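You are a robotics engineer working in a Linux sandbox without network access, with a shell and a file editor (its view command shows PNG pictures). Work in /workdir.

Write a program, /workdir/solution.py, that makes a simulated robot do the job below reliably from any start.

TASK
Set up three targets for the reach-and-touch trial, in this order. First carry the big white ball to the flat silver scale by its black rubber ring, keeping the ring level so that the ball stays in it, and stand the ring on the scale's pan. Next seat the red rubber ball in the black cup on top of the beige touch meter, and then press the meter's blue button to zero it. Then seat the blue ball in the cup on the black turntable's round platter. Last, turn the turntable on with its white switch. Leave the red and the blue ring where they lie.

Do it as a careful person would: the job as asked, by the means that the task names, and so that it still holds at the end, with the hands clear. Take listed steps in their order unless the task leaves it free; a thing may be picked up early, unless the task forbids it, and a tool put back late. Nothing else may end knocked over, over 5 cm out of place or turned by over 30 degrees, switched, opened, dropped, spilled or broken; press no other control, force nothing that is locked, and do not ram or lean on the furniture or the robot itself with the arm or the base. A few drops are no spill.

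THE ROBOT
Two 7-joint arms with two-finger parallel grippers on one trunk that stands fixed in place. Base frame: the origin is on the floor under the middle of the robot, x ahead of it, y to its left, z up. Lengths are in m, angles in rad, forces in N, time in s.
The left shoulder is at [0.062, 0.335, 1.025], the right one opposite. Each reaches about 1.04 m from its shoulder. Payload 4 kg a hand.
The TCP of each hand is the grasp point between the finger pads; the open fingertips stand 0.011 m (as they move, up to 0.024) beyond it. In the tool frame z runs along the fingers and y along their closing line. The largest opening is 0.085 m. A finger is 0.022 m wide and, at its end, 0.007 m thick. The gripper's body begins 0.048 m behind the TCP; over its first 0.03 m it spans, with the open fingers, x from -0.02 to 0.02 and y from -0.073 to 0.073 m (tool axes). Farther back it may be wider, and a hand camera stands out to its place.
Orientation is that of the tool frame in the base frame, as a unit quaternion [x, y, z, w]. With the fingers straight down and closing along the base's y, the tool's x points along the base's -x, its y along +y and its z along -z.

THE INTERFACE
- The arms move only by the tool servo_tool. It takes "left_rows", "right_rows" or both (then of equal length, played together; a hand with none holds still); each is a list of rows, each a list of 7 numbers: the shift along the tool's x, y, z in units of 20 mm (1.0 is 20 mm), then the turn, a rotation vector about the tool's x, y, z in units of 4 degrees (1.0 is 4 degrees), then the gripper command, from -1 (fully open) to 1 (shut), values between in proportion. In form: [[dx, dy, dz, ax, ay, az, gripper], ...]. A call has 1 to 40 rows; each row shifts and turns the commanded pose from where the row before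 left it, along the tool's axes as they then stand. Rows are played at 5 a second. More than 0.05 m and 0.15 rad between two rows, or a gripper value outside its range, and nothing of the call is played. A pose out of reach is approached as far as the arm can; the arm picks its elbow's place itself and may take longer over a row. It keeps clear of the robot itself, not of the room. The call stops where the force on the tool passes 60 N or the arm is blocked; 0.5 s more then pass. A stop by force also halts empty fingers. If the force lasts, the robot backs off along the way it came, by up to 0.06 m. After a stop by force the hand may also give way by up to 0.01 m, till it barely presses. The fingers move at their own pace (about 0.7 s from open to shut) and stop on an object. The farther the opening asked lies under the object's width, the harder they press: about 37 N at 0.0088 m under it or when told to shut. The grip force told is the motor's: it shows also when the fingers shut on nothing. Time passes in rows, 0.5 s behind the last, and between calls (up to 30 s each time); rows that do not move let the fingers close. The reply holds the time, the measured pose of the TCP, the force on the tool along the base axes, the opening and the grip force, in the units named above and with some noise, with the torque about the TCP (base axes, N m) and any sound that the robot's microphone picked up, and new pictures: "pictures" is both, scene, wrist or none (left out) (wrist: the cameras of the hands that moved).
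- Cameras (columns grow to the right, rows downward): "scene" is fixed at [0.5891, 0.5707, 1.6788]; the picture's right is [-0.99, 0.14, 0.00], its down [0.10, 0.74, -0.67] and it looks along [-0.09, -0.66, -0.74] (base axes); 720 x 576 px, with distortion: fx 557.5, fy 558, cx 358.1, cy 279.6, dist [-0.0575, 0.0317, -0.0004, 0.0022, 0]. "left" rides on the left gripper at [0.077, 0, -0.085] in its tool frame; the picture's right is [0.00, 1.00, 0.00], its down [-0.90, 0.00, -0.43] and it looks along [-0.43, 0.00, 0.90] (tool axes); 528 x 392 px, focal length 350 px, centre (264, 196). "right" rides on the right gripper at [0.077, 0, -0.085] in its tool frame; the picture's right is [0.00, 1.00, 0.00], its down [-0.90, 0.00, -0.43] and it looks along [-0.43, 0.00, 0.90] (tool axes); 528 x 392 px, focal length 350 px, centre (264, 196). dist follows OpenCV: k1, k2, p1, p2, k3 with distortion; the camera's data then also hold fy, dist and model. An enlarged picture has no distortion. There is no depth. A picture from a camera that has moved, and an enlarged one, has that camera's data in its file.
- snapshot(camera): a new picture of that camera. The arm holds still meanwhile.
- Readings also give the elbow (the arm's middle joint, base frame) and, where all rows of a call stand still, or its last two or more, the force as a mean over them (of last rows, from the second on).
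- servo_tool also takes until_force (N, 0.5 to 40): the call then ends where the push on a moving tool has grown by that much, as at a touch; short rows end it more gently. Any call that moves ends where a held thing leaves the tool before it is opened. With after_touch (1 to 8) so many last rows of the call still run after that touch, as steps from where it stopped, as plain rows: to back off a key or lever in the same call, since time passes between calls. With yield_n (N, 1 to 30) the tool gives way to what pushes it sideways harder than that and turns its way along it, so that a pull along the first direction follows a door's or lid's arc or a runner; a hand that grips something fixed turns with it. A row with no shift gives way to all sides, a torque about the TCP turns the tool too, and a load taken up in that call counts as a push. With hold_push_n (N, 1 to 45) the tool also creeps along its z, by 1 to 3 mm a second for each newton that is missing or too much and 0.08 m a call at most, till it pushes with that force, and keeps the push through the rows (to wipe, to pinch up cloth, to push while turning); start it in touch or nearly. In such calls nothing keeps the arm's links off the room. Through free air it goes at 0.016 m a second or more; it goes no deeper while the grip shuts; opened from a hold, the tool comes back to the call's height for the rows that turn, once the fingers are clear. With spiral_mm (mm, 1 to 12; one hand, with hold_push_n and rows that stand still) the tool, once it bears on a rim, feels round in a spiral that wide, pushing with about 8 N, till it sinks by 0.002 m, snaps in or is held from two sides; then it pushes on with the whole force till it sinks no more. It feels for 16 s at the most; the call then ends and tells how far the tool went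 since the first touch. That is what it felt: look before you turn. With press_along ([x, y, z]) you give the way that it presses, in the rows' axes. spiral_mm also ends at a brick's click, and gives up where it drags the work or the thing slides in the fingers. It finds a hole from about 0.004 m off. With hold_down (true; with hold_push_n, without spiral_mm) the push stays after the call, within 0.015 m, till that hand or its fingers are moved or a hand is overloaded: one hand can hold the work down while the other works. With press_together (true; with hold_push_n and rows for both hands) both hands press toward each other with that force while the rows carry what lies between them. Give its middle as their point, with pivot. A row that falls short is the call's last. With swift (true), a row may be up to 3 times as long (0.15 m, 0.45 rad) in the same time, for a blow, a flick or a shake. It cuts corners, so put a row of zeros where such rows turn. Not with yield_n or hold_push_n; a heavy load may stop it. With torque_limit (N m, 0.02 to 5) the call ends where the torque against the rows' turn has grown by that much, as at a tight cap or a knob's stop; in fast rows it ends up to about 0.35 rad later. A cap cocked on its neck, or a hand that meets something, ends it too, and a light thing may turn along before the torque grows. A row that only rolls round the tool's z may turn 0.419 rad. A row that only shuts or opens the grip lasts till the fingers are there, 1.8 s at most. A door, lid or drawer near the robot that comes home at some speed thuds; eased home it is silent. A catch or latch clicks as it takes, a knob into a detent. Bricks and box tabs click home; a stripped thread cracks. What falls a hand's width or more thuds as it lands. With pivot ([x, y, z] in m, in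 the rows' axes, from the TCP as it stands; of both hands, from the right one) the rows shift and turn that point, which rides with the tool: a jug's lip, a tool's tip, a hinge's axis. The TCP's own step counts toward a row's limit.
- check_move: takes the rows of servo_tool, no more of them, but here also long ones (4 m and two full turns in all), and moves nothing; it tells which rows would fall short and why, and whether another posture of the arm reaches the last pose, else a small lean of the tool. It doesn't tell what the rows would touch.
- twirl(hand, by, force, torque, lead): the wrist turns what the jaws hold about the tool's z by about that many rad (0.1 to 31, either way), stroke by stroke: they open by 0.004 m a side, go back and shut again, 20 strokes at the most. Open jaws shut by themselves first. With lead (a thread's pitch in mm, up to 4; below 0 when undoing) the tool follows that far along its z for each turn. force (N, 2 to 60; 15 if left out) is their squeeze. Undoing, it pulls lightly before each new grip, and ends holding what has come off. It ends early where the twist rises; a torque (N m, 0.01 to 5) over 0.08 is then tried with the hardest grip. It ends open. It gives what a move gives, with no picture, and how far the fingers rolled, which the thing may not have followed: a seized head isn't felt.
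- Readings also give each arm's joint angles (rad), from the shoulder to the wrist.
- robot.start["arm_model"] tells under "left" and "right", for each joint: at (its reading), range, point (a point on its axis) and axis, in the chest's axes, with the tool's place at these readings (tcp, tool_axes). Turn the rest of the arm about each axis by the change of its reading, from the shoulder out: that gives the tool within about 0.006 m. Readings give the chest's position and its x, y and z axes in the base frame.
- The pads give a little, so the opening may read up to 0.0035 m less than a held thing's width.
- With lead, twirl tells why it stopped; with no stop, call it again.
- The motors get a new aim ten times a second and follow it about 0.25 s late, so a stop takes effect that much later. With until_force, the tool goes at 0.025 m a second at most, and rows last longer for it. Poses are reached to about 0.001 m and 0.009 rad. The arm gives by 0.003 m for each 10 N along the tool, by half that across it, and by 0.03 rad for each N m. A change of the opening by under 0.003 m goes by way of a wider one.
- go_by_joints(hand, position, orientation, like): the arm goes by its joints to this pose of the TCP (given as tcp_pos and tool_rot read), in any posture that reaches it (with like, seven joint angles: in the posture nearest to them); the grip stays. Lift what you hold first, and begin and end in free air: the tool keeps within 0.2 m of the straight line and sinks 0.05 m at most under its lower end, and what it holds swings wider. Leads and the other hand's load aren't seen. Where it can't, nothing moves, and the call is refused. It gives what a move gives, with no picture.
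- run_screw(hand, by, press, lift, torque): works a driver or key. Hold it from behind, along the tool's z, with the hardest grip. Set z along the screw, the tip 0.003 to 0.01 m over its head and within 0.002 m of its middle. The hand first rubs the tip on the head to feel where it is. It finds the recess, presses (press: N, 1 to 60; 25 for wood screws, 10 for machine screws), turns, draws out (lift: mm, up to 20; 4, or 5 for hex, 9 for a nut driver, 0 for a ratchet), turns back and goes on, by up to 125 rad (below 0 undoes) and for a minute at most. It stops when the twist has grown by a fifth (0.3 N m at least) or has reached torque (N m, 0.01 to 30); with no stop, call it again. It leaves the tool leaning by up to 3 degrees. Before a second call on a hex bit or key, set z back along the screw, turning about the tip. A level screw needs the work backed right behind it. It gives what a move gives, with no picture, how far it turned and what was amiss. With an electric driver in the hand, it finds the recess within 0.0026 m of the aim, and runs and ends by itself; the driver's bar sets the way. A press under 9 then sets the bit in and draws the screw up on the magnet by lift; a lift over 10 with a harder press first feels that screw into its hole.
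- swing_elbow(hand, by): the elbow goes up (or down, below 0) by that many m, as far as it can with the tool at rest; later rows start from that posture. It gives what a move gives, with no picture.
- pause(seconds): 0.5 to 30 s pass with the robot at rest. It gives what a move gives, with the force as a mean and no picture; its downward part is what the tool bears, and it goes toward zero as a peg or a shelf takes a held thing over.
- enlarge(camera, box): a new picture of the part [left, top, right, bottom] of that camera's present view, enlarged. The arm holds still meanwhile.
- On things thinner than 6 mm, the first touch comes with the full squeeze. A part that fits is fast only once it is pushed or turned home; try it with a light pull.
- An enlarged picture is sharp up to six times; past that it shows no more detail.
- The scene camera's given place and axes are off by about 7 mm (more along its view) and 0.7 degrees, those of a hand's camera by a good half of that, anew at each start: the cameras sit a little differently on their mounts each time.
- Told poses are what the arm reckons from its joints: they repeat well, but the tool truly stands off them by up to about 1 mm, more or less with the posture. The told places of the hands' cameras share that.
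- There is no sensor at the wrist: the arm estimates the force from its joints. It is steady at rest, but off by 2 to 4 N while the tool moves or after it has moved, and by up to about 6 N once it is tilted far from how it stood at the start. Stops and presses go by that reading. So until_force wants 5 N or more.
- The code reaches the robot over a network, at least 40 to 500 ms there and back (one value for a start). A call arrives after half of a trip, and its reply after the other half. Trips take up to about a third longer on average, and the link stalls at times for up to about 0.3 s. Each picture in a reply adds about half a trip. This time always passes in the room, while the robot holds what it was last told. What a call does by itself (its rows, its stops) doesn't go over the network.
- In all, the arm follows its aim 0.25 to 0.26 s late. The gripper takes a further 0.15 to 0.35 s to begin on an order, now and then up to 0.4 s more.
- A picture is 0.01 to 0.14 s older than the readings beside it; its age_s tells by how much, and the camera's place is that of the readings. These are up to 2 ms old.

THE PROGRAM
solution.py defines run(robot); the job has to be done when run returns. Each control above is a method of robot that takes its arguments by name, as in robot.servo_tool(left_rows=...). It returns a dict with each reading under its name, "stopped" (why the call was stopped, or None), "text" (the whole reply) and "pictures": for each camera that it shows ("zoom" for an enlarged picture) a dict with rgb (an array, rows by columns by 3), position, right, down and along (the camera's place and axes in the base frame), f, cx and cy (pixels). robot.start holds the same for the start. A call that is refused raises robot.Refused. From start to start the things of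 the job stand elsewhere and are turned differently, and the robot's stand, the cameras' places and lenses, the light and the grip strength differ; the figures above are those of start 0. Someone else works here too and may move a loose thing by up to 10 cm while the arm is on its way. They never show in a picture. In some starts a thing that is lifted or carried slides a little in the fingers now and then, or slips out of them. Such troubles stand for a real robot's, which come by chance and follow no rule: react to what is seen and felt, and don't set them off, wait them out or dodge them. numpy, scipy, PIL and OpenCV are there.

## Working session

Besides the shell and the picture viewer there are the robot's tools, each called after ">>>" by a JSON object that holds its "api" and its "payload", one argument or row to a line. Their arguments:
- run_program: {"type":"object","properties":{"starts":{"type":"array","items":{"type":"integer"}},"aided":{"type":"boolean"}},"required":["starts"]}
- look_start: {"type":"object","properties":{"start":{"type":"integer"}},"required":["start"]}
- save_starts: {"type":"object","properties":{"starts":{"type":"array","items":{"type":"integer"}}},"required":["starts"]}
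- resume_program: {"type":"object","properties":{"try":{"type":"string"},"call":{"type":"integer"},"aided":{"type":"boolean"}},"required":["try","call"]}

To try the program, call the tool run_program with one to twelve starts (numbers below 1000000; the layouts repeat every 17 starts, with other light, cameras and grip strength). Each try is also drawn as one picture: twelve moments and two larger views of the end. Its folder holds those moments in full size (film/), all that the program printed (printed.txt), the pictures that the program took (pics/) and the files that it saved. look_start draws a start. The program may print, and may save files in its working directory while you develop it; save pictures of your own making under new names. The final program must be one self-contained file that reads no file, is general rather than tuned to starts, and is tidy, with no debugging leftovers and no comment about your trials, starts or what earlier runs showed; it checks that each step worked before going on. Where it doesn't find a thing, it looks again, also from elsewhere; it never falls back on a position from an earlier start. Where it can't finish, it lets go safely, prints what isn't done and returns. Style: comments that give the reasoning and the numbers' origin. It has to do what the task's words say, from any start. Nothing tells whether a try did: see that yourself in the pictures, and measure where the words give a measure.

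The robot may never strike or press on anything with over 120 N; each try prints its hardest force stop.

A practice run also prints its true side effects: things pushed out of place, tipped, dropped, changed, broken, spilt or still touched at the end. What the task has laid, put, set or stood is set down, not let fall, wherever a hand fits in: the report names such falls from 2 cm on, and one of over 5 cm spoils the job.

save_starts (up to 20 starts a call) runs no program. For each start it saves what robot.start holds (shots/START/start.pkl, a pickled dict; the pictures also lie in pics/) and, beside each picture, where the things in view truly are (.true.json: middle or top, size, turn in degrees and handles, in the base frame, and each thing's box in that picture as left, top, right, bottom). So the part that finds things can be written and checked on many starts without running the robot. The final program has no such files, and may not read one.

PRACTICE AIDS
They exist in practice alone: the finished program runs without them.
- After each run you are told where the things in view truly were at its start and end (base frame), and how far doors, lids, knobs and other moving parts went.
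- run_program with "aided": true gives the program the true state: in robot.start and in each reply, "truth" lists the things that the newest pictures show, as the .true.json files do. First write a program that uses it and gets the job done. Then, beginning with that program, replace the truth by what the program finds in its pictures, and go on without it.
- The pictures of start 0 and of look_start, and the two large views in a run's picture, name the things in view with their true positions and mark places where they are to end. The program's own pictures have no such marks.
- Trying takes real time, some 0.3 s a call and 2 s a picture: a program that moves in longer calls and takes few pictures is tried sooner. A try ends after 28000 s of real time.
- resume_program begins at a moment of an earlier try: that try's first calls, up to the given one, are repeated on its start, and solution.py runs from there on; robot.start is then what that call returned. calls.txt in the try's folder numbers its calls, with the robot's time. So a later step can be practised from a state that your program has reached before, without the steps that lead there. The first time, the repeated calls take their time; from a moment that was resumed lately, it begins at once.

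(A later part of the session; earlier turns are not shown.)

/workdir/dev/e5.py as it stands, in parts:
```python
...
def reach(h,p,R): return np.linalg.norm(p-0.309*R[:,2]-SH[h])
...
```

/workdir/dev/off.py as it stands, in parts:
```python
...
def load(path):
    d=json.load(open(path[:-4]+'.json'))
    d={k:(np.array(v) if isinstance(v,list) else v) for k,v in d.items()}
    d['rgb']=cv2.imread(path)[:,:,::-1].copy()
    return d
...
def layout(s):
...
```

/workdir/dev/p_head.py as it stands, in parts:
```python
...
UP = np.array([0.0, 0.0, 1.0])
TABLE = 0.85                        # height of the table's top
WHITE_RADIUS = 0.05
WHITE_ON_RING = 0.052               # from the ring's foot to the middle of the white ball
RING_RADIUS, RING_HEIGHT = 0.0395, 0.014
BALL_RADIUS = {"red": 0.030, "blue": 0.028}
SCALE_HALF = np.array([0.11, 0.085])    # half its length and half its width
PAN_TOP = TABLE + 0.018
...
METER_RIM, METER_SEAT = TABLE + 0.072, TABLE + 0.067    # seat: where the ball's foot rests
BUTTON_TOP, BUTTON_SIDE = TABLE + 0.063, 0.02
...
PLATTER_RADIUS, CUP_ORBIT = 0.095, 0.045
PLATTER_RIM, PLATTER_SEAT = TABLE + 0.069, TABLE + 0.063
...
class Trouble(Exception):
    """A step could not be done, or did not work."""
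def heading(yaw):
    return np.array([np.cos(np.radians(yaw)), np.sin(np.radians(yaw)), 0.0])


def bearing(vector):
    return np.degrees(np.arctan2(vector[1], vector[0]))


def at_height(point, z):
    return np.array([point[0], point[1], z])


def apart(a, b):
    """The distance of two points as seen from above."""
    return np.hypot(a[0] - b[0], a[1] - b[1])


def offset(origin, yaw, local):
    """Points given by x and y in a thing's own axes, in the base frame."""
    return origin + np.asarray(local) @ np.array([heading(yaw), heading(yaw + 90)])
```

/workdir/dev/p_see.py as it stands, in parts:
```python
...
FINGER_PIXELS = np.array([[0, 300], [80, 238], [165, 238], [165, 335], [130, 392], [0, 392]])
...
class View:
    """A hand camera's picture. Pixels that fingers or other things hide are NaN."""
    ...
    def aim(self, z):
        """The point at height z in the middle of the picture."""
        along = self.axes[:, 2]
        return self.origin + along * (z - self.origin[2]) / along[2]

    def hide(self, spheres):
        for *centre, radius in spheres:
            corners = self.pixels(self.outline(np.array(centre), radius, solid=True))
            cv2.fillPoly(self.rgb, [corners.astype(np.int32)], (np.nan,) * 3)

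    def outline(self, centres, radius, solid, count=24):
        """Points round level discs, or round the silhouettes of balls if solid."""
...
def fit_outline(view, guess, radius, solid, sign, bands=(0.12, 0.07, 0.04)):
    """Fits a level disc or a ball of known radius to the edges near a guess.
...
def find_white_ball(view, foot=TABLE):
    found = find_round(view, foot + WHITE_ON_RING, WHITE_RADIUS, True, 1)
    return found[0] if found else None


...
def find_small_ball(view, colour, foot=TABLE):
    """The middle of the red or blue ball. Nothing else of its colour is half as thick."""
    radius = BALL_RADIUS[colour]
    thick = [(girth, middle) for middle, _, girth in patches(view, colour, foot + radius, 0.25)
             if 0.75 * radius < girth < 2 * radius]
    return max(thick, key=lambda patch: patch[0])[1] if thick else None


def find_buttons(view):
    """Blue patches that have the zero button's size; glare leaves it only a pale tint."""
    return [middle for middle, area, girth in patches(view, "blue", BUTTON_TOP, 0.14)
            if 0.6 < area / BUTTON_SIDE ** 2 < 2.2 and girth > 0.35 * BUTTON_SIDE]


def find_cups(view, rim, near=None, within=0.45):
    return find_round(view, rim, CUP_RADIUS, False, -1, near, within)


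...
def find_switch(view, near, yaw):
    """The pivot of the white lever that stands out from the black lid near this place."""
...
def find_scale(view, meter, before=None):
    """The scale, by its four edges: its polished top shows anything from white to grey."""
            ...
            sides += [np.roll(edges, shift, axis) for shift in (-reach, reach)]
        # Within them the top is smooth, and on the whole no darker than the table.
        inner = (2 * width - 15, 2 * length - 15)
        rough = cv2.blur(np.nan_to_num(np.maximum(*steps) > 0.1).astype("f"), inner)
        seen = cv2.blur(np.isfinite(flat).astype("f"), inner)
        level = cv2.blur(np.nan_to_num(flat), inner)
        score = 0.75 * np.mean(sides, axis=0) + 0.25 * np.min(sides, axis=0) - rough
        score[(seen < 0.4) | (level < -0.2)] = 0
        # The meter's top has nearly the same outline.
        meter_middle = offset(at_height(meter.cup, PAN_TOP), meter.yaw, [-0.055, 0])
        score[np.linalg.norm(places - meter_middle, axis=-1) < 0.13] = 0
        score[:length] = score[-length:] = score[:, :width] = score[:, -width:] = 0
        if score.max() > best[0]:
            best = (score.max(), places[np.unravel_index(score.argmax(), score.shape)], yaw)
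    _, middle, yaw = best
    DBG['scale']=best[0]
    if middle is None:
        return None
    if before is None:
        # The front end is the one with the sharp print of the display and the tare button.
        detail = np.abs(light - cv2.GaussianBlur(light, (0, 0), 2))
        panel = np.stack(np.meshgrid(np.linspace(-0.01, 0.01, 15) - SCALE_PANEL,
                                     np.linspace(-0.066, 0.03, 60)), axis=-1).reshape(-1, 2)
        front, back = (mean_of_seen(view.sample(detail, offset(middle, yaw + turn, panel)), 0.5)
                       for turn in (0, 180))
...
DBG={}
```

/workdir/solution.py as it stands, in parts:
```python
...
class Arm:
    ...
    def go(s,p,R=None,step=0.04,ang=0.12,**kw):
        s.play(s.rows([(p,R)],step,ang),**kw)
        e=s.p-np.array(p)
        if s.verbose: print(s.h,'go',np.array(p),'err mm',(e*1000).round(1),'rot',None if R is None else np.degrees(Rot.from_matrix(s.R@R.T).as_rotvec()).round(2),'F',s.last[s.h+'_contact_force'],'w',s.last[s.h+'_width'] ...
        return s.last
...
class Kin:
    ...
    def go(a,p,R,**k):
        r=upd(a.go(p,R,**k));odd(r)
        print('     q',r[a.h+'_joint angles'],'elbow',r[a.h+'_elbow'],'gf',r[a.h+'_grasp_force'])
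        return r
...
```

```bash
cd /workdir; cat > dev/p_arm.py <<'E'
# ---------------------------------------------------------------------------- moving

OPEN = 0.085
CAMERA = np.array([0.077, 0, -0.085])       # in the tool's axes
CAMERA_TILT = 25.4                          # it looks this much steeper than the fingers
# Joint angles with the elbow up and out, well off the straight-up upper arm where the
# shoulder would have to spin round. The two arms' joints are mirror images of each other.
EASY_POSTURE = np.array([-0.3, 0.8, -0.7, 1.4, 0.3, 1.0, 0.0])
EASY_WEIGHT = np.array([0.3, 1.0, 0.6, 0.0, 0.3, 0.6, 0.3])

# The open hand and the wrist as spheres in the tool's axes: x, y, z and radius.
HAND_SPHERES = np.array(
    [[0, side * y, z, radius] for side in (-1, 1) for y, z, radius in
     ((0.046, 0.002, 0.011), (0.05, -0.025, 0.013), (0.053, -0.06, 0.02))]
    + [[0, 0, -0.07, 0.03], [-0.032, 0, -0.1, 0.025], [*CAMERA, 0.03]]
    + [[0, 0, z, 0.047] for z in np.arange(-0.11, -0.32, -0.04)])

Pose = namedtuple("Pose", "position axes")
# An upright prism on the table: a rectangle with these half sides, widened by rounding.
Block = namedtuple("Block", "middle yaw half rounding top")


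def tool_axes(yaw, pitch):
    """Fingers pointing toward yaw and pitch under level, with the camera on top."""
    sine, cosine = np.sin(np.radians(pitch)), np.cos(np.radians(pitch))
    x, z = heading(yaw) * sine + UP * cosine, heading(yaw) * cosine - UP * sine
    return np.column_stack([x, np.cross(z, x), z])


def shifted(pose, shift):
    return Pose(pose.position + shift, pose.axes)


def between(a, b, share):
    turn = Rotation.from_matrix(a.axes.T @ b.axes).as_rotvec()
    return Pose(a.position + share * (b.position - a.position),
                a.axes @ Rotation.from_rotvec(share * turn).as_matrix())


def camera_pose(target, distance, yaw, slope=90):
    """The pose from which the hand's camera looks down this slope at the target."""
    axes = tool_axes(yaw, slope - CAMERA_TILT)
    return Pose(target - distance * tool_axes(yaw, slope)[:, 2] - axes @ CAMERA, axes)


def hand_spheres(pose):
    return np.column_stack([pose.position + HAND_SPHERES[:, :3] @ pose.axes.T, HAND_SPHERES[:, 3]])


def clearance(spheres, blocks):
    """The least gap between the spheres and the blocks; below 0 they overlap."""
    gaps = [1.0]
    for block in blocks:
        local = (spheres[:, :3] - block.middle) @ np.array(
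            [heading(block.yaw), heading(block.yaw + 90)]).T
        beside = np.linalg.norm(np.maximum(np.abs(local) - block.half, 0), axis=1) - block.rounding
        outside = np.maximum([beside, spheres[:, 2] - block.top], 0)
        gaps.append(np.min(np.hypot(*outside) - spheres[:, 3]))
    return min(gaps)


class Arm:
    """The arm's geometry, to choose postures and to tell how easy a pose is."""

    def __init__(self, start, side):
        model = start["arm_model"][side]
        self.mirror = 1 if side == "right" else -1
        self.zero, self.range = np.array(model["at"]), np.array(model["range"])
        self.points = np.array(model["point"]) + start["chest position"]
        self.directions = np.array(model["axis"])
        self.tool = Pose(np.array(model["tcp"]) + start["chest position"],
                         np.array(model["tool_axes"]).T)
        self.shoulder = self.points[1]

    def forward(self, joints):
        """The tool's pose, and its Jacobian."""
        turns = Rotation.from_rotvec(self.directions * (joints - self.zero)[:, None]).as_matrix()
        axes, shift, points, directions = np.eye(3), np.zeros(3), [], []
        for point, direction, turn in zip(self.points, self.directions, turns):
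            points.append(axes @ point + shift)
            directions.append(axes @ direction)
            shift, axes = shift + axes @ (point - turn @ point), axes @ turn
        position = axes @ self.tool.position + shift
        jacobian = np.hstack([np.cross(directions, position - np.array(points)), directions]).T
        return Pose(position, axes @ self.tool.axes), jacobian

    def posture(self, pose):
        """The joint angles nearest to the easy posture that reach the pose, or None."""
        joints = EASY_POSTURE.copy()
        for step in range(80):
            now, jacobian = self.forward(joints)
            error = np.r_[pose.position - now.position,
                          Rotation.from_matrix(pose.axes @ now.axes.T).as_rotvec()]
            pull = 0.4 * EASY_WEIGHT * (EASY_POSTURE - joints) * (step < 65)
            change = pull + jacobian.T @ np.linalg.solve(
                jacobian @ jacobian.T + 1e-4 * np.eye(6), error - jacobian @ pull)
            joints = np.clip(joints + change / max(1, np.abs(change).max() / 0.3), *self.range.T)
        return joints if np.abs(error).max() < 0.001 else None

    def ease(self, pose):
        """How far (rad) the joints stay from their ends at this pose; -1 if out of reach."""
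        joints = self.posture(pose)
        if joints is None:
            return -1
        # An elbow bent by under 0.3 rad has next to no reach left.
        return min(np.min(joints - self.range[:, 0]), np.min(self.range[:, 1] - joints),
                   joints[3] - 0.3)


E
cat > dev/t8.py <<'E'
import sys,time,pickle;sys.path.insert(0,'dev')
from off import *
exec(open('dev/p_head.py').read()+open('dev/p_arm.py').read())
np.set_printoptions(precision=2)
st=pickle.load(open('shots/0/start.pkl','rb'));A={h:Arm(st,h) for h in('left','right')}
def ring(foot,yaw,xe=-0.006):
    R=tool_axes(yaw,26);return Pose(foot+heading(yaw)*(xe-0.0063)+0.011*R[:,0]-0.0137*R[:,2],R)
def show(n,h,p): 
    t=time.time();print(n,h,p.position,A[h].posture(p),round(A[h].ease(p),2))
for h,x,y in [('right',.48,-.1),('right',.70,-.15),('right',.45,-.35),('right',.75,-.4),('right',.6,.05),('left',.68,.18),('left',.46,.15),('left',.5,.45),('left',.75,.45)]:
    show('st',h,camera_pose(np.array([x,y,.85]),.48,0))
for s in (0,2,5,6):
    L=layout(s)
    for yaw in (-30,0,60): show(f'top{s} {yaw}','right',camera_pose(L['white'],.26,yaw))
    for yaw in (35,50,65,80): show(f'ring{s} {yaw}','right',ring(at_height(L['white'],.85),yaw))
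for s in (0,4,5,13,15):
    L=layout(s);B=[Block(L['red'],0,[0,0],.028,.908),Block(L['red'],0,[0,0],.04,.864),Block(L['seat']-[.055,0,0],0,[.105,.075],0,.92)]
    for yaw in (40,50,60,70,80,90,100):
        p=ring(L['pan'],yaw);q=shifted(p,-0.045*p.axes[:,2])
        print(s,yaw,A['right'].posture(p),round(A['right'].ease(p),2),round(A['right'].ease(q),2),'clear',round(clearance(hand_spheres(p),B),3),round(clearance(hand_spheres(q),B),3))
    show('watch','left',camera_pose(L['pan'],.45,-55,63))
t=time.time();A['left'].posture(p);print(time.time()-t)
E
python dev/t8.py
```

```text
st right [ 0.45 -0.1   1.22] [ 0.03  0.14 -0.84  1.29  0.44  1.46 -0.84] 0.59
st right [ 0.67 -0.15  1.22] [ 0.15  0.58 -0.59  0.65  0.55  1.57 -0.48] 0.35
st right [ 0.42 -0.35  1.22] [-0.51 -0.2  -0.29  1.56 -0.15  1.34  0.21] 0.7
st right [ 0.72 -0.4   1.22] [-0.3   0.67 -0.62  0.5   0.42  1.59 -0.02] 0.2
st right [0.57 0.05 1.22] [ 0.67  0.67 -0.5   0.47  0.69  1.75 -0.8 ] 0.17
st left [0.65 0.18 1.22] [ 0.04  0.5  -0.63  0.81  0.51  1.51 -0.48] 0.51
st left [0.43 0.15 1.22] [-0.17 -0.02 -0.79  1.41  0.24  1.38 -0.62] 0.66
st left [0.47 0.45 1.22] [-0.86 -0.01 -0.43  1.41 -0.19  1.34  0.43] 0.7
st left [0.72 0.45 1.22] [-0.37  0.7  -0.62  0.43  0.41  1.63  0.08] 0.13
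top0 -30 right [ 0.73 -0.3   1.05] [-0.04  0.68 -0.45  1.01  0.63  1.22 -0.94] 0.71
top0 0 right [ 0.73 -0.32  1.05] [-0.29  0.63 -0.61  1.15  0.48  1.03 -0.31] 0.85
top0 60 right [ 0.74 -0.35  1.05] [-0.41  0.95 -0.79  0.59  0.24  1.51  1.02] 0.29
ring0 35 right [ 0.74 -0.33  0.87] [-0.93  1.29 -1.09  1.7   0.84 -0.05  0.47] 0.83
ring0 50 right [ 0.75 -0.34  0.87] [-0.96  1.45 -1.27  1.43  0.32  0.45  1.25] 0.75
ring0 65 right [ 0.75 -0.34  0.87] [-0.81  1.41 -1.1   1.07 -0.05  0.91  1.64] 0.77
ring0 80 right [ 0.76 -0.34  0.87] [-0.59  1.49 -0.96  0.53 -0.14  1.46  1.76] 0.23
top2 -30 right [ 0.63 -0.35  1.05] [-0.26  0.43 -0.54  1.45  0.6   1.04 -0.96] 1.0
top2 0 right [ 0.63 -0.37  1.05] [-0.58  0.42 -0.71  1.52  0.37  0.87 -0.21] 1.01
top2 60 right [ 0.64 -0.4   1.05] [-0.75  0.76 -0.94  1.08  0.2   1.32  1.06] 0.72
ring2 35 right [ 0.64 -0.38  0.87] [-1.21  1.29 -1.13  1.95  0.9  -0.06  0.53] 0.58
ring2 50 right [ 0.65 -0.39  0.87] [-1.22  1.45 -1.3   1.68  0.38  0.45  1.25] 0.75
ring2 65 right [ 0.65 -0.39  0.87] [-1.09  1.39 -1.16  1.37  0.02  0.86  1.67] 0.81
ring2 80 right [ 0.66 -0.39  0.87] [-0.9   1.4  -1.02  1.01 -0.08  1.29  1.83] 0.71
top5 -30 right [ 0.63 -0.25  1.05] [-0.03  0.48 -0.53  1.38  0.66  1.14 -1.16] 0.9
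top5 0 right [ 0.63 -0.27  1.05] [-0.33  0.41 -0.68  1.51  0.47  0.91 -0.48] 1.02
top5 60 right [ 0.64 -0.3   1.05] [-0.62  0.71 -0.96  1.19  0.22  1.21  0.88] 0.83
ring5 35 right [ 0.64 -0.28  0.87] [-0.88  1.08 -0.86  2.09  0.64 -0.45  0.54] 0.44
ring5 50 right [ 0.65 -0.29  0.87] [-1.08  1.41 -1.27  1.85  0.73  0.18  0.82] 0.68
ring5 65 right [ 0.65 -0.29  0.87] [-1.02  1.43 -1.27  1.57  0.22  0.6   1.44] 0.77
ring5 80 right [ 0.66 -0.29  0.87] [-0.85  1.38 -1.1   1.24 -0.03  1.02  1.74] 0.81
top6 -30 right [ 0.73 -0.25  1.05] [ 0.06  0.71 -0.43  0.96  0.65  1.27 -1.  ] 0.66
top6 0 right [ 0.73 -0.27  1.05] [-0.19  0.64 -0.6   1.14  0.51  1.05 -0.4 ] 0.84
top6 60 right [ 0.74 -0.3   1.05] [-0.35  0.92 -0.8   0.66  0.25  1.45  0.94] 0.36
ring6 35 right [ 0.74 -0.28  0.87] [-0.79  1.18 -0.93  1.76  0.76 -0.22  0.41] 0.77
ring6 50 right [ 0.75 -0.29  0.87] [-0.9   1.45 -1.28  1.5   0.46  0.34  1.07] 0.75
ring6 65 right [ 0.75 -0.29  0.87] [-0.78  1.42 -1.15  1.16  0.01  0.78  1.57] 0.78
ring6 80 right [ 0.76 -0.29  0.87] [-0.59  1.46 -0.99  0.69 -0.13  1.3   1.74] 0.39
0 40 [-0.36  0.91 -0.69  2.48  0.25 -1.01  0.61] 0.05 -1 clear 0.056 0.061
0 50 [-0.59  0.98 -0.83  2.37  0.48 -0.69  0.66] 0.16 0.08 clear 0.047 0.041
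0 60 [-0.76  1.09 -1.    2.23  0.76 -0.33  0.58] 0.3 0.26 clear 0.042 0.025
0 70 [-0.88  1.35 -1.28  2.06  0.81  0.12  0.72] 0.47 0.45 clear 0.027 0.015
0 80 [-0.87  1.42 -1.35  1.89  0.47  0.42  1.17] 0.64 0.65 clear 0.008 0.009
0 90 [-0.79  1.39 -1.29  1.71  0.21  0.67  1.48] 0.81 0.85 clear -0.004 -0.012
0 100 [-0.69  1.35 -1.19  1.51  0.06  0.93  1.68] 0.85 0.89 clear -0.006 -0.014
watch left [0.43 0.05 1.16] [-1.07  0.56 -2.01  1.99  0.7   0.53 -0.25] 0.54
4 40 None -1 -1 clear 0.027 0.039
4 50 [-0.75  1.   -0.85  2.52  0.53 -0.73  0.76] 0.01 -1 clear 0.015 0.024
4 60 [-0.92  1.1  -1.02  2.37  0.8  -0.34  0.65] 0.16 0.14 clear 0.007 0.008
4 70 [-1.04  1.35 -1.29  2.2   0.83  0.13  0.76] 0.33 0.33 clear 0.005 0.002
4 80 [-1.02  1.42 -1.35  2.03  0.49  0.43  1.18] 0.5 0.52 clear -0.009 0.002
4 90 [-0.94  1.39 -1.31  1.86  0.25  0.66  1.48] 0.68 0.72 clear -0.021 -0.009
4 100 [-0.84  1.35 -1.22  1.68  0.1   0.9   1.68] 0.85 0.9 clear -0.025 -0.014
watch left [0.38 0.01 1.16] [-0.95  0.56 -2.14  2.05  0.99  0.62 -0.67] 0.49
5 40 [ 0.74  0.78 -0.33  2.44 -0.36 -1.24  0.22] 0.09 -1 clear 0.085 0.116
5 50 [ 0.41  0.84 -0.52  2.45 -0.08 -1.19  0.41] 0.08 -1 clear 0.077 0.103
5 60 [ 0.11  0.9  -0.68  2.4   0.17 -0.98  0.58] 0.13 0.02 clear 0.07 0.09
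5 70 [-0.12  0.97 -0.82  2.3   0.4  -0.69  0.64] 0.23 0.14 clear 0.064 0.078
5 80 [-0.28  1.08 -0.97  2.17  0.68 -0.37  0.59] 0.36 0.3 clear 0.053 0.06
5 90 [-0.42  1.32 -1.24  2.01  0.85  0.06  0.64] 0.52 0.49 clear 0.039 0.04
5 100 [-0.42  1.42 -1.34  1.84  0.5   0.39  1.11] 0.7 0.69 clear 0.027 0.021
watch left [0.33 0.24 1.16] [-1.74  0.96 -2.45  2.13  0.42  0.89  0.18] 0.4
13 40 None -1 -1 clear 0.121 0.134
13 50 None -1 -1 clear 0.109 0.114
13 60 None -1 -1 clear 0.1 0.095
13 70 [-0.51  1.03 -0.91  2.46  0.59 -0.59  0.74] 0.07 0.03 clear 0.094 0.078
13 80 [-0.66  1.17 -1.1   2.3   0.88 -0.2   0.61] 0.23 0.21 clear 0.073 0.067
13 90 [-0.74  1.39 -1.33  2.13  0.72  0.24  0.9 ] 0.4 0.4 clear 0.048 0.049
13 100 [-0.69  1.42 -1.35  1.96  0.41  0.51  1.28] 0.57 0.6 clear 0.026 0.027
watch left [0.31 0.13 1.16] [-1.41  0.82 -2.58  2.21  0.77  0.81 -0.46] 0.32
15 40 None -1 -1 clear 0.046 0.054
15 50 None -1 -1 clear 0.035 0.034
15 60 None -1 -1 clear 0.029 0.017
15 70 [-0.97  1.19 -1.12  2.38  0.93 -0.16  0.63] 0.16 0.15 clear 0.019 0.007
15 80 [-1.02  1.4  -1.34  2.21  0.7   0.27  0.95] 0.32 0.34 clear 0.002 0.006
15 90 [-0.97  1.41 -1.35  2.04  0.41  0.52  1.31] 0.49 0.53 clear -0.01 -0.014
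15 100 [-0.88  1.37 -1.29  1.87  0.21  0.75  1.57] 0.66 0.72 clear -0.015 -0.014
watch left [0.33 0.03 1.16] [-0.97  0.66 -2.38  2.14  1.1   0.81 -0.88] 0.39
0.013944625854492188
```

```bash
cd /workdir; grep -h -A3 -E "^push|^press" runs/007_start{9,13,27,4}/log.txt | grep -vE "^(right|left) go|^     q" | cut -c1-200; grep -h "touch \[" runs/007_start{9,13,27}/log.txt | tr '\n' ' '; cat dev/pr.sh
```

```text
press [ 0.0003  0.0009 -0.0027] [2.2, 0.7, 2.9]
   > heard: click
   > stopped in row 18 (right hand): the force on the tool changed by as much as was asked; the commanded pose now lies on the row's line, as far along as the tool got
--
push [ 0.0219 -0.0011  0.0008] [-2.6, -1.8, -1.0]
   > heard: click
MOVED blue ball [0.726 0.197 0.941] [0.764 0.257 0.941] 124.5
--
press [-0.0007 -0.0004 -0.0028] [-0.6, 0.1, 3.3]
   > heard: click
   > stopped in row 20 (right hand): the force on the tool changed by as much as was asked; the commanded pose now lies on the row's line, as far along as the tool got
--
push [ 0.0216 -0.0003  0.001 ] [-6.1, 1.9, 2.8]
   > heard: click
MOVED blue ball [0.775 0.196 0.941] [0.805 0.271 0.941] 140.4
--
press [ 0.      0.0004 -0.0024] [-0.2, 1.0, 3.5]
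   > heard: click
   > stopped in row 18 (right hand): the force on the tool changed by as much as was asked; the commanded pose now lies on the row's line, as far along as the tool got
--
push [ 0.0213  0.     -0.0004] [-5.5, 0.3, 0.5]
   > heard: click
MOVED blue ball [0.825 0.146 0.941] [0.867 0.203 0.941] 119.7
--
press [ 0.0003 -0.0004 -0.003 ] [0.9, -0.2, 3.2]
   > heard: click
   > stopped in row 18 (right hand): the force on the tool changed by as much as was asked; the commanded pose now lies on the row's line, as far along as the tool got
--
push [ 0.0218 -0.0002  0.0003] [-4.4, 1.7, 3.2]
   > heard: click
MOVED blue ball [0.77  0.144 0.941] [0.817 0.209 0.941] 130.7
touch [ 0.001  -0.0007 -0.001 ] touch [-0.001  -0.0001  0.0013] touch [-0.0001 -0.0001  0.0006] touch [-0.      0.0024  0.0007] touch [ 0.0007 -0.0008 -0.001 ] touch [0.0005 0.0016 0.001 ] touch [-0.0003 -0.0019 -0.0008] touch [-0.0001  0.0012  0.0013] touch [ 0.0005 -0.0006 -0.0012] touch [-0.0001  0.0003  0.0011] touch [-0.0005  0.0007  0.0009] touch [0.0026 0.0005 0.0001] #!/bin/bash
# compact view of an experiment's printout
sed -e "s/'size': \[[^]]*\], //g; s/'foot_top_z': \[[^]]*\]//g; s/'name': //g; s/'centre': //g; s/rubber ball //g; s/right //" $1/printed.txt | grep -v -e '^chest' -e 'joints allow' -e '^right_' -e '^left_' -e 'stops so far' | cut -c1-${2:-170}
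```

```bash
cd /workdir; python - <<'E'
s=open('dev/p_arm.py').read()
s=s.replace('''# An upright prism on the table: a rectangle with these half sides, widened by rounding.
Block = namedtuple("Block", "middle yaw half rounding top")''','''# An upright box on the table, given by the middle of its top, and all that lies within
# `rounding` of it. With no width, that makes a ball on a post.
Block = namedtuple("Block", "top yaw half rounding")''')
a=s.index("    gaps = [1.0]");b=s.index("class Arm")
s=s[:a]+'''    gaps = [1.0]
    for block in blocks:
        local = (spheres[:, :3] - block.top) @ Rotation.from_euler(
            "z", block.yaw, degrees=True).as_matrix()
        local[:, :2] = np.abs(local[:, :2]) - block.half
        outside = np.linalg.norm(np.maximum(local, 0), axis=1)
        gaps.append(np.min(outside - block.rounding - spheres[:, 3]))
    return min(gaps)


def fingertip(opening):
    """How far the fingertips stand beyond the TCP: they swing forward as they shut.

    An arc of the fingers' 0.0575 m links, from 0.011 when open to 0.024 when shut.
    """
    return np.sqrt(0.0575 ** 2 - (opening / 2 - 0.0055) ** 2) - 0.033


'''+s[b:]
s+='''class Hand:
    """One arm with its gripper and camera. A move that doesn't arrive raises Trouble."""

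    def __init__(self, robot, side):
        self.robot, self.side = robot, side
        self.arm = Arm(robot.start, side)
        self.reply = robot.start
        self.opening = OPEN                 # as asked of the fingers
        self.taken_from = None              # the pose at which the held thing was gripped
        self.balance = None
        self.mount = np.zeros(6)            # the camera's shift and turn off its told place

    def reading(self, name):
        return self.reply[f"{self.side}_{name}"]

    @property
    def pose(self):
        return Pose(np.array(self.reading("tcp_pos")),
                    Rotation.from_quat(self.reading("tool_rot")).as_matrix())

    def holds(self, least, most):
        return least < self.reading("width") < most and self.reading("grasp_force") > 6

    def look(self):
        picture = self.robot.snapshot(camera=self.side)["pictures"][self.side]
        if self.balance is None:
            # The first picture shows mostly the grey table, which so becomes (1, 1, 1).
            upper = picture["rgb"][:FINGER_PIXELS[:, 1].min()].reshape(-1, 3)
            self.balance = np.median(upper, axis=0).astype("f") + 4
        return View(picture, self.balance, self.mount)

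    def rows(self, poses, step):
        """servo_tool's rows for straight lines from the present pose through these."""
        rows, last = [], self.pose
        for pose in poses:
            shift = pose.position - last.position
            turn = Rotation.from_matrix(last.axes.T @ pose.axes).as_rotvec()
            count = int(max(np.linalg.norm(shift) / step, np.linalg.norm(turn) / (4 * step))) + 1
            for row in range(count):
                axes = between(last, pose, row / count).axes
                rows.append([*(axes.T @ shift / count / 0.02), *(np.degrees(turn) / count / 4),
                             1 - 2 * self.opening / OPEN])
            last = pose
        return np.array(rows).tolist()

    def play(self, rows, **options):
        """Plays the rows, and gives the reason if they were stopped."""
        for first in range(0, len(rows), 40):
            self.reply = self.robot.servo_tool(
                **{f"{self.side}_rows": rows[first:first + 40]}, **options)
            if self.reply["stopped"] or "out of reach" in self.reply["text"]:
                return self.reply["stopped"] or "the pose is out of reach"
        return None

    def can_follow(self, poses):
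        """Whether the servo gets through these poses from the present posture."""
        reply = self.robot.check_move(**{f"{self.side}_rows": self.rows(poses, 0.08)})
        print('CHECK', reply["text"][:300])
        return "short" not in reply["text"].replace("no row would fall short", "")

    def move(self, pose, step=0.03, within=0.003):
        """A straight move at `step` a row, mended until it is within that of the pose."""
        for _ in range(3):
            stopped = self.play(self.rows([pose], step))
            if stopped:
                raise Trouble(f"the {self.side} hand was stopped: {stopped}")
            miss = np.linalg.norm(self.pose.position - pose.position)
            if miss < within:
                return
        if miss > 0.003:
            raise Trouble(f"the {self.side} hand stays {miss:.3f} m off its aim")

    def feel(self, shift, force=5):
        """Creeps by that shift, and tells whether a touch ended it."""
        stopped = self.play(self.rows([shifted(self.pose, shift)], 0.001), until_force=force)
        if stopped and "force on the tool changed" not in stopped:
            raise Trouble(f"the {self.side} hand was stopped: {stopped}")
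        return bool(stopped)

    def grip(self, opening):
        self.opening = opening
        self.play(self.rows([self.pose], 1))

    def rise(self):
        if self.pose.position[2] < SAFE - 0.01:
            self.move(Pose(at_height(self.pose.position, SAFE), self.pose.axes))

    def travel(self, pose):
        """Goes anywhere: up, across by the joints into an easy posture, and down."""
        high = shifted(pose, UP * max(0, SAFE - pose.position[2]))
        joints = self.arm.posture(high)
        if joints is None:
            raise Trouble(f"the {self.side} hand can't reach {pose.position.round(2)}")
        self.rise()
        self.reply = self.robot.go_by_joints(
            hand=self.side, position=high.position.tolist(), like=joints.tolist(),
            orientation=Rotation.from_matrix(high.axes).as_quat().tolist())
        if self.reply["stopped"]:
            raise Trouble(f"the {self.side} arm was stopped: {self.reply['stopped']}")
        self.move(pose)

    def park(self):
        """High up on its own side, out of the other hand's way."""
        self.travel(Pose(np.array([0.55, -0.45 * self.arm.mirror, SAFE + 0.06]), tool_axes(0, 65)))

    def yaw_to(self, point):
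        return bearing(point - self.arm.shoulder)

    def look_at(self, point, distance, turn=0):
        """A picture of the point from straight above, or as nearly so as the arm reaches."""
        for slope in (90, 80, 70, 60):
            pose = camera_pose(point, distance, self.yaw_to(point) + turn, slope)
            if self.arm.ease(shifted(pose, UP * max(0, SAFE - pose.position[2]))) > 0.1:
                break
        self.travel(pose)
        return self.look()

    def calibrate(self, sightings):
        """Finds the camera's mount from views of one point, and gives that point.

        Each sighting is a view and the point as placed by it. A mount's error turns with
        the hand while the point stays, which tells the two apart. The weights are the
        spreads to be expected: 2.5 mm and 0.3 degrees for the mount, 0.6 mm across a line of
        sight, more along it, and 1 mm for the point's known height.
        """
        def misfit(unknown):
            shift, turn, point = unknown.reshape(3, 3)
            parts = [shift / 0.0025, turn / 0.005, [(point[2] - height) / 0.001]]
            for view, seen, _ in sightings:
                sight = (seen - view.origin) @ view.axes
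                miss = ((point - view.told_origin) @ view.told_axes
                        - shift - sight - np.cross(turn, sight))
                along = sight * (miss @ sight) / (sight @ sight)
                parts += [(miss - along) / 0.0006, along / (0.0006 + 0.03 * sight @ sight)]
            return np.concatenate(parts)

        height = sightings[0][2]
        fit = least_squares(misfit, np.r_[np.zeros(6), sightings[0][1]], x_scale=0.001)
        # A sound fit leaves 1 to 4; more means that the point moved between the views.
        if fit.cost > 12:
            raise Trouble("the views don't agree")
        self.mount = fit.x[:6]
        return fit.x[6:]


'''
s=s.replace('''# Joint angles with the elbow''','''# The TCP's height for free travel: go_by_joints may sink 0.05 m under it, and the fingers
# then still pass 0.04 m over the highest thing, the red ball on the meter.
SAFE = TABLE + 0.24
# Joint angles with the elbow''')
open('dev/p_arm.py','w').write(s)
E
cat > dev/p_job.py <<'E'
# ---------------------------------------------------------------------------- the job

# Where the cameras go, 0.48 m over the table, until all things are found. One picture
# covers about 0.5 by 0.7 m; together they cover all that the arms reach.
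STATIONS = [("left", 0.68, 0.15), ("right", 0.66, -0.20), ("right", 0.46, -0.06),
            ("left", 0.46, 0.18), ("right", 0.46, -0.36), ("left", 0.46, 0.45),
            ("right", 0.72, -0.40), ("left", 0.72, 0.42), ("right", 0.60, -0.02)]

# The ball overhangs the ring, so the fingers come from the side, as flat as the box under
# the gripper allows. Their tips stop 6 mm short of the ring's middle: 3 mm farther they
# would squeeze the ball, 3 mm less and they would slip off the ring.
RING_PITCH, RING_SHORT = 26, 0.006
RING_SQUEEZE = 0.070                # firm on the 79 mm ring; more would crush the rubber
RING_HELD = (0.0725, 0.0785)        # openings read on the ring; more is the ball
SKIM = 0.0008                       # the fingers' lower corners over the table
BALL_DEPTH = 0.0105                 # centres the pads, which swing forward, on a small ball


def ring_pose(foot, yaw, short=RING_SHORT):
    """The pose that grips a ring standing at foot."""
    axes = tool_axes(yaw, RING_PITCH)
    corner = foot + SKIM * UP - heading(yaw) * (short + 0.013 * np.tan(np.radians(RING_PITCH)))
    return Pose(corner + 0.011 * axes[:, 0] - fingertip(0.078) * axes[:, 2], axes)


def ball_pose(centre, yaw, pitch):
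    axes = tool_axes(yaw, pitch)
    return Pose(centre - BALL_DEPTH * axes[:, 2], axes)


def backed(pose, distance):
    return shifted(pose, -distance * pose.axes[:, 2])


class Job:
    def __init__(self, robot):
        self.robot = robot
        self.left, self.right = Hand(robot, "left"), Hand(robot, "right")
        self.known = {}                     # each thing as it was last seen

    # ------------------------------------------------------------------------ finding

    def survey(self, *lost):
        """Looks from one station after another until every thing has a place."""
        finders = {"meter": find_meter, "turntable": find_turntable,
                   "scale": lambda view: find_scale(view, self.known.get("meter")),
                   "white": find_white_ball,
                   "red": lambda view: find_small_ball(view, "red"),
                   "blue": lambda view: find_small_ball(view, "blue")}
        for name in lost:
            del self.known[name]
        for side, x, y in STATIONS:
            missing = [name for name in finders if name not in self.known]
            if not missing:
                return
            hand, other = (self.left, self.right) if side == "left" else (self.right, self.left)
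            station = camera_pose(np.array([x, y, TABLE]), 0.48, 0)
            if apart(other.pose.position, station.position) < 0.27:
                other.park()
            hand.travel(station)
            view = hand.look()
            for name in missing:
                found = finders[name](view)
                if found is not None:
                    self.known[name] = found
        missing = [name for name in finders if name not in self.known]
        if missing:
            raise Trouble("not found anywhere: " + ", ".join(missing))

    def look_closely(self, hand, name, place, distance, find):
        """Looks at a thing from close above; if it isn't there, turned, and then all over."""
        for attempt in range(4):
            if attempt == 2:
                self.survey(name)
                (self.left if hand is self.right else self.right).park()
            view = hand.look_at(place(self.known[name]), distance, 25 * (attempt % 2))
            found = find(view)
            if found is not None:
                self.known[name] = found
                return view, found
        raise Trouble(f"{name}: not to be made out from close by")

    def blocks(self, *but):
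        """What stands on the table, for keeping clear of it."""
        meter, turntable, scale = (self.known[k] for k in ("meter", "turntable", "scale"))
        blocks = {
            "meter": [Block(offset(at_height(meter.cup, BUTTON_TOP), meter.yaw, [-0.055, 0]),
                            meter.yaw, [0.105, 0.072], 0),
                      Block(meter.cup, meter.yaw, [0.036, 0.036], 0)],
            "turntable": [Block(offset(at_height(turntable.platter, PLATTER_RIM), turntable.yaw,
                                       [-0.036, 0]), turntable.yaw, [0.14, 0.104], 0)],
            "scale": [Block(scale.middle, scale.yaw, SCALE_HALF, 0)],
            "white": [Block(self.known["white"], 0, [0, 0], WHITE_RADIUS)]}
        for colour, radius in BALL_RADIUS.items():
            ball = self.known[colour]
            blocks[colour] = [Block(ball, 0, [0, 0], radius),
                              Block(at_height(ball, TABLE + RING_HEIGHT), 0, [0.035, 0.035], 0)]
        return [block for name, parts in blocks.items() if name not in but for block in parts]

    # ------------------------------------------------------------------------ handling

    def best_yaw(self, hand, poses_at, yaws, wanted, blocks):
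        """The yaw whose poses leave the most room, to things and to the joints' ends.

        2 cm and 0.4 rad are room enough; among yaws with that, the nearest to the wanted.
        """
        def merit(yaw):
            room = min(min(clearance(hand_spheres(pose), blocks) / 0.02, hand.arm.ease(pose) / 0.4)
                       for pose in poses_at(yaw))
            return min(room, 1) - abs(yaw - wanted) / 3600

        yaw = max(yaws, key=merit)
        print('YAW', yaw, merit(yaw))
        if merit(yaw) < 0:
            raise Trouble(f"there is no room for the {hand.side} hand")
        return yaw

    def carry(self, hand, goal, load, blocks):
        """Takes the held thing to the goal's yaw and place, as low as clears everything.

        A low way keeps a fall short if the thing should slip. load is a sphere round it.
        """
        start = hand.pose
        held = (load[:3] - start.position) @ start.axes

        def spheres(pose):
            return np.vstack([hand_spheres(pose), [*(pose.position + pose.axes @ held), load[3]]])

        for z in np.arange(max(start.position[2], goal.position[2]), SAFE, 0.005):
            ends = [Pose(at_height(pose.position, z), pose.axes) for pose in (start, goal)]
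            if all(clearance(spheres(between(*ends, share)), blocks) > 0.015
                   for share in np.linspace(0, 1, 25)):
                break
        print('CARRY z', z)
        if z > start.position[2] + 0.002:
            hand.move(ends[0], 0.012)
        hand.move(ends[1], 0.02)

    def set_down(self, hand, pose):
        """Lowers the held thing from 12 mm above the pose until it bears, and lets go."""
        hand.move(shifted(pose, 0.012 * UP), 0.01, within=0.0015)
        # The force reading wanders, so a touch counts only where there is something to touch.
        for _ in range(4):
            touched = hand.feel(UP * (pose.position[2] - 0.008 - hand.pose.position[2]))
            if not touched or hand.pose.position[2] < pose.position[2] + 0.004:
                break
        print('DOWN', touched, hand.pose.position - pose.position)
        hand.grip(OPEN)
        hand.taken_from = None
        hand.move(backed(hand.pose, 0.045), 0.01)

    def let_go(self):
        """Puts back whatever a hand still holds, and lifts both hands clear."""
        for hand in (self.left, self.right):
            try:
                if hand.taken_from is not None and hand.holds(0.04, OPEN):
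                    home = hand.taken_from
                    if hand.pose.position[2] > home.position[2] + 0.012:
                        hand.move(Pose(at_height(home.position, hand.pose.position[2]), home.axes), 0.02)
                    self.set_down(hand, home)
                elif hand.pose.position[2] < SAFE - 0.08:
                    hand.grip(OPEN if hand.opening else 0)
                    hand.move(backed(hand.pose, 0.045), 0.01)
                hand.taken_from = None
                hand.rise()
                hand.grip(OPEN)
            except (Trouble, self.robot.Refused) as trouble:
                print(f"The {hand.side} hand isn't clear: {trouble}")

    # ------------------------------------------------------------------------ white ball

    def watch_scale(self, hidden=()):
        """The scale as the left camera sees it now, with what hides it left out."""
        view = self.left.look()
        view.hide(hidden)
        scale = find_scale(view, self.known["meter"], self.known["scale"])
        if scale is None:
            raise Trouble("the scale isn't where it was")
        self.known["scale"] = scale
        return view, scale

    def ring_yaw(self, foot, wanted, blocks):
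        return self.best_yaw(
            self.right, lambda yaw: [ring_pose(foot, yaw), ring_pose(foot, yaw, 0.045)],
            range(-45, 120, 5), wanted, blocks)

    def grip_ring(self):
        hand = self.right
        self.left.park()
        view, ball = self.look_closely(hand, "white", lambda ball: ball, 0.28, find_white_ball)
        if apart(ball, view.aim(ball[2])) > 0.04:
            view, ball = self.look_closely(hand, "white", lambda ball: ball, 0.28, find_white_ball)
        sightings = [(view, ball, TABLE + WHITE_ON_RING)]

        def look_again():
            """One more view makes the camera's mount and the ball's place surer."""
            view = hand.look()
            seen = find_white_ball(view)
            if seen is None or apart(seen, ball) > 0.015:
                raise Trouble("the white ball isn't where it was")
            sightings.append((view, seen, TABLE + WHITE_ON_RING))
            self.known["white"] = hand.calibrate(sightings)
            print('CAL', self.known["white"], hand.mount)
            return at_height(self.known["white"], TABLE)

        hand.move(camera_pose(ball, 0.22, hand.yaw_to(ball) - 45))
        foot = look_again()
        pan = self.known["scale"].pan
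        self.left.travel(camera_pose(pan, 0.45, -55, 63))
        _, scale = self.watch_scale()
        yaw = self.ring_yaw(foot, 55, self.blocks("white"))
        put = ring_pose(scale.pan, self.ring_yaw(scale.pan, yaw, self.blocks("white", "scale")))

        hand.travel(shifted(ring_pose(foot, yaw, 0.06), 0.07 * UP))
        foot = look_again()
        take = ring_pose(foot, yaw)
        hand.can_follow([ring_pose(foot, yaw, 0.045), take, shifted(take, 0.08 * UP),
                         shifted(put, 0.06 * UP), put, backed(put, 0.045)])
        # The grip's height must be right to a millimetre, so feel for the table beside the
        # ring. Open fingers are shorter than gripping ones and touch it 2 mm lower.
        beside = ring_pose(foot, yaw, 0.045)
        hand.move(shifted(beside, 0.004 * UP), 0.015)
        hand.feel(-0.011 * UP)
        level = np.clip(hand.pose.position[2] - beside.position[2] + 0.002, -0.002, 0.002)
        print('LEVEL', level)
        hand.move(shifted(beside, (level + 0.002) * UP))
        foot = look_again() + level * UP

        short = RING_SHORT
        for _ in range(4):
            hand.move(ring_pose(foot, yaw, short), 0.008, within=0.0007)
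            hand.grip(RING_SQUEEZE)
            print('RING', short, hand.pose.position - ring_pose(foot, yaw, short).position, hand.reading("width"), hand.reading("grasp_force"))
            if hand.holds(*RING_HELD):
                hand.taken_from = hand.pose
                return yaw, short
            short += 0.004 if hand.reading("width") > RING_HELD[1] else -0.003
            hand.grip(OPEN)
        raise Trouble("the fingers get no hold on the ring")

    def weigh_white_ball(self):
        hand = self.right
        self.survey()
        yaw, short = self.grip_ring()
        # Where the ball's middle lies in the tool's axes, now and all the way.
        held = (self.known["white"] - hand.pose.position) @ hand.pose.axes

        def load():
            if not hand.holds(*RING_HELD):
                raise Trouble("the ring has slipped out of the fingers")
            return np.r_[hand.pose.position + hand.pose.axes @ held, WHITE_RADIUS + 0.008]

        # The right camera sees little but the ball now, so the left one watches the scale.
        hand.move(shifted(hand.pose, 0.02 * UP), 0.006)
        for _ in range(4):
            pan = self.known["scale"].pan
            put = ring_pose(pan, self.ring_yaw(pan, yaw, self.blocks("white", "scale")), short)
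            self.carry(hand, shifted(put, 0.02 * UP), load(), self.blocks("white"))
            if apart(self.watch_scale([*hand_spheres(hand.pose), load()])[1].pan, pan) > 0.01:
                continue
            hand.move(shifted(put, 0.02 * UP), 0.012)
            if apart(self.watch_scale([*hand_spheres(hand.pose), load()])[1].pan, pan) < 0.01:
                break
        else:
            raise Trouble("the scale doesn't stay in its place")
        self.set_down(hand, put)
        hand.rise()

        expected = pan + WHITE_ON_RING * UP
        view, scale = self.watch_scale([*hand_spheres(hand.pose), [*expected, WHITE_RADIUS]])
        # Against the polished pan the ball's edge may be the brighter or the darker side.
        ball, support = fit_outline(self.left.look(), expected, WHITE_RADIUS, True, 0, (0.25, 0.12, 0.06))
        print('ONPAN', support, ball - expected, ball - scale.pan)
        if support < 0.45 or apart(ball, scale.pan) > 0.025 or abs(ball[2] - expected[2]) > 0.025:
            raise Trouble("the white ball isn't seen on the pan")
        self.known["white"] = at_height(ball, expected[2])
        self.left.park()

    # ------------------------------------------------------------------------ small balls

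    def seat_ball(self, hand, colour, device, rim, seat):
        radius = BALL_RADIUS[colour]
        self.survey()
        find = lambda view: find_small_ball(view, colour)
        view, ball = self.look_closely(hand, colour, lambda ball: ball, 0.28, find)
        if apart(ball, view.aim(ball[2])) > 0.04:
            view, ball = self.look_closely(hand, colour, lambda ball: ball, 0.28, find)
        wanted = hand.yaw_to(ball)
        # A pitch of 72 puts the camera over the ball, where its ring doesn't shift its outline.
        yaw = self.best_yaw(hand, lambda yaw: [ball_pose(ball, yaw, 72)],
                            wanted + np.arange(-90, 91, 10), wanted, self.blocks(colour))
        hand.travel(backed(ball_pose(ball, yaw, 72), 0.07))
        seen = find(hand.look())
        if seen is None or apart(seen, ball) > 0.012:
            raise Trouble(f"the {colour} ball isn't where it was")
        print('BALL', ball, seen)
        hand.move(ball_pose(seen, yaw, 72), 0.015)
        hand.grip(2 * radius - 0.01)        # 10 mm under its width gives the full squeeze
        hand.taken_from = hand.pose

        def load():
            if not hand.holds(2 * radius - 0.006, 2 * radius + 0.003):
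                raise Trouble(f"the {colour} ball isn't in the fingers")
            return np.r_[backed(hand.pose, -BALL_DEPTH).position, radius]

        load()
        hand.move(shifted(hand.pose, 0.025 * UP), 0.008)
        cup = self.known[device].cup
        yaw = hand.yaw_to(cup)
        goal = at_height(cup, seat + radius)
        pitch = next((pitch for pitch in range(72, 40, -4)
                      if hand.arm.ease(ball_pose(goal + 0.04 * UP, yaw, pitch)) > 0.25), 40)
        # 6 cm short of the cup, the camera sees it over the ball.
        self.carry(hand, ball_pose(goal + 0.035 * UP - 0.06 * heading(yaw), yaw, pitch),
                   load(), self.blocks(colour))
        view = hand.look()
        view.hide([load() + [0, 0, 0, 0.003]])
        cups = find_cups(view, rim, cup, 0.03)
        if not cups:
            raise Trouble(f"the {device}'s cup isn't seen")
        print('CUP', cup, cups[0], pitch)
        goal = at_height(cups[0], seat + radius)
        hand.move(ball_pose(goal + 0.035 * UP, yaw, pitch), 0.02)
        load()
        self.set_down(hand, ball_pose(goal, yaw, pitch))

        hand.move(backed(hand.pose, 0.06))
        ball = find_small_ball(hand.look(), colour, seat)
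        print('SEATED', ball, goal)
        if ball is None or apart(ball, goal) > 0.01:
            raise Trouble(f"the {colour} ball isn't seen in the cup")
        self.known[colour] = ball

    def seat_red_ball(self):
        self.seat_ball(self.right, "red", "meter", METER_RIM, METER_SEAT)

    def seat_blue_ball(self):
        self.seat_ball(self.left, "blue", "turntable", PLATTER_RIM, PLATTER_SEAT)

    # ------------------------------------------------------------------------ controls

    def zero_meter(self):
        hand, rough = self.right, self.known["meter"].button
        for turn in (0, 25, -25):
            buttons = [button for button in find_buttons(hand.look_at(rough, 0.24, turn))
                       if apart(button, rough) < 0.02]
            if buttons:
                break
        else:
            raise Trouble("the zero button isn't seen from close by")
        print('BUTTON', rough, buttons)
        # The shut fingers lean a little, for reach. Their lowest edge, 11 mm off the tool's
        # axis, comes down 2 mm before the button's middle.
        axes = tool_axes(hand.yaw_to(rough), 78)
        touch = Pose(buttons[0] - fingertip(0) * axes[:, 2] + 0.009 * axes[:, 0], axes)
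        hand.grip(0)
        hand.move(shifted(touch, 0.008 * UP), 0.02, within=0.0015)
        # The button sinks 4 mm under a few N and clicks at the bottom.
        hand.feel(-0.018 * UP, force=10)
        clicked = "click" in hand.reply["text"]
        print('PRESS', clicked, hand.pose.position - touch.position)
        hand.move(shifted(touch, 0.03 * UP))
        hand.grip(OPEN)
        if not clicked:
            raise Trouble("the zero button didn't click")
        hand.park()

    def platter_turns(self):
        """Whether the blue ball goes round the platter's middle, as it does in its cup."""
        hand, platter = self.left, self.known["turntable"].platter
        views = [hand.look_at(platter, 0.32)]
        self.robot.pause(seconds=0.7)
        views.append(hand.look())
        balls = [find_small_ball(view, "blue", PLATTER_SEAT) for view in views]
        print('TURNS', balls)
        if any(ball is None or abs(apart(ball, platter) - CUP_ORBIT) > 0.015 for ball in balls):
            raise Trouble("the blue ball isn't seen on the platter")
        return apart(*balls) > 0.006

    def switch_on(self):
        hand, turntable = self.left, self.known["turntable"]
        for turn in (0, 25, -25):
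            pivot = find_switch(hand.look_at(turntable.switch, 0.24, turn),
                                turntable.switch, turntable.yaw)
            if pivot is not None:
                break
        else:
            raise Trouble("the white switch isn't seen from close by")
        print('SWITCH', turntable.switch, pivot)
        # The lever leans 14 mm forward and stands 18 mm high. The shut fingers come down
        # 28 mm before its pivot, to 10 mm over the lid, and push it back.
        backward, axes = heading(turntable.yaw), tool_axes(turntable.yaw, 82)
        corner = pivot - 0.028 * backward + 0.01 * UP
        ready = Pose(corner - fingertip(0) * axes[:, 2] - 0.011 * axes[:, 0], axes)
        hand.grip(0)
        hand.move(shifted(ready, 0.03 * UP))
        hand.move(ready, 0.01, within=0.0015)
        hand.feel(0.033 * backward, force=10)
        print('PUSH', "click" in hand.reply["text"], hand.pose.position - ready.position)
        hand.move(shifted(ready, 0.01 * backward + 0.03 * UP), 0.015)
        hand.grip(OPEN)
        if not self.platter_turns():
            raise Trouble("the platter doesn't turn")
        hand.park()


def run(robot):
    job = Job(robot)
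    steps = [("stand the white ball's ring on the scale", job.weigh_white_ball),
             ("seat the red ball on the meter", job.seat_red_ball),
             ("zero the meter", job.zero_meter),
             ("seat the blue ball on the turntable", job.seat_blue_ball),
             ("switch the turntable on", job.switch_on)]
    for number, (name, step) in enumerate(steps):
        # Each try of a step begins with empty hands and a fresh look.
        for _ in range(TRIES):
            try:
                step()
                print("Done:", name)
                break
            except (Trouble, robot.Refused) as trouble:
                print(f"Trying to {name}: {trouble}")
                job.let_go()
        else:
            print("Not done:", "; ".join(name for name, _ in steps[number:]))
            return
TRIES=3
E
cat > dev/trailer.py <<'E'


# ---- development only
def run(robot, _run=run):
    import sys, json, builtins, traceback
    np.set_printoptions(precision=4, suppress=True, linewidth=200)
    log = open('log.txt', 'w', buffering=1); out = sys.stdout
    class Tee:
        def write(s, t):
            log.write(t)
            if t.startswith(('Trying', 'Not done', 'The ')): out.write(t[:200] + '\n')
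        def flush(s): pass
    sys.stdout = Tee()
    T = {}; N = [0]
    def note(r):
        for t in r.get('truth') or []:
            n = t['name']; c = np.array(t.get('centre', t.get('top')))
            if n not in ('white ball', 'red ball', 'blue ball', 'bench scale'): continue
            if n in T and np.linalg.norm(T[n] - c) > 0.003: print('      truth', n, T[n], '->', c)
            T[n] = c
    note(robot.start)
    class Spy:
        def __getattr__(s, name):
            f = getattr(robot, name)
            if name in ('start', 'Refused'): return f
            def call(**k):
                N[0] += 1; r = f(**k)
                h = k.get('hand') or k.get('camera') or ('left' if 'left_rows' in k else 'right')
                if 'time' in r and name != 'check_move':
                    print(f"  {N[0]} {name[:5]} {h[0]} t{r['time']} p{r[h+'_tcp_pos']} w{r[h+'_width']} g{r[h+'_grasp_force']} F{r[h+'_contact_force']} q{np.round(r[h+'_joint angles'],2).tolist()}")
                    for l in r['text'].split('\n'):
                        if not l.startswith(('time', 'left_', 'right_', 'chest', 'right joints', 'left joints')): print('     >', l[:160])
                else: print(f"  {N[0]} {name} {h}")
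                note(r); return r
            return call
    try: _run(Spy())
    except Exception: traceback.print_exc(file=out); traceback.print_exc(file=log)
    sys.stdout = out
E
cat > dev/build.sh <<'E'
#!/bin/bash
cd /workdir; cat dev/p_head.py dev/p_see.py dev/p_arm.py dev/p_job.py > solution.py
[ "$1" = final ] || cat dev/trailer.py >> solution.py
python -c "import ast;ast.parse(open('solution.py').read())"
E
chmod +x dev/build.sh
python - <<'E'
s=open('/workdir/dev/p_see.py').read()
s=s.replace('''        # The meter's top has nearly the same outline.
        meter_middle = offset(at_height(meter.cup, PAN_TOP), meter.yaw, [-0.055, 0])
        score[np.linalg.norm(places - meter_middle, axis=-1) < 0.13] = 0
''','''        if meter is not None:                           # its top has much the same outline
            meter_middle = offset(at_height(meter.cup, PAN_TOP), meter.yaw, [-0.055, 0])
            score[np.linalg.norm(places - meter_middle, axis=-1) < 0.13] = 0
''').replace("    DBG['scale']=best[0]\n","    DBG['scale']=best[0];print('SCALE',best)\n")
open('/workdir/dev/p_see.py','w').write(s)
E
dev/build.sh
```

```text
(no output)
```

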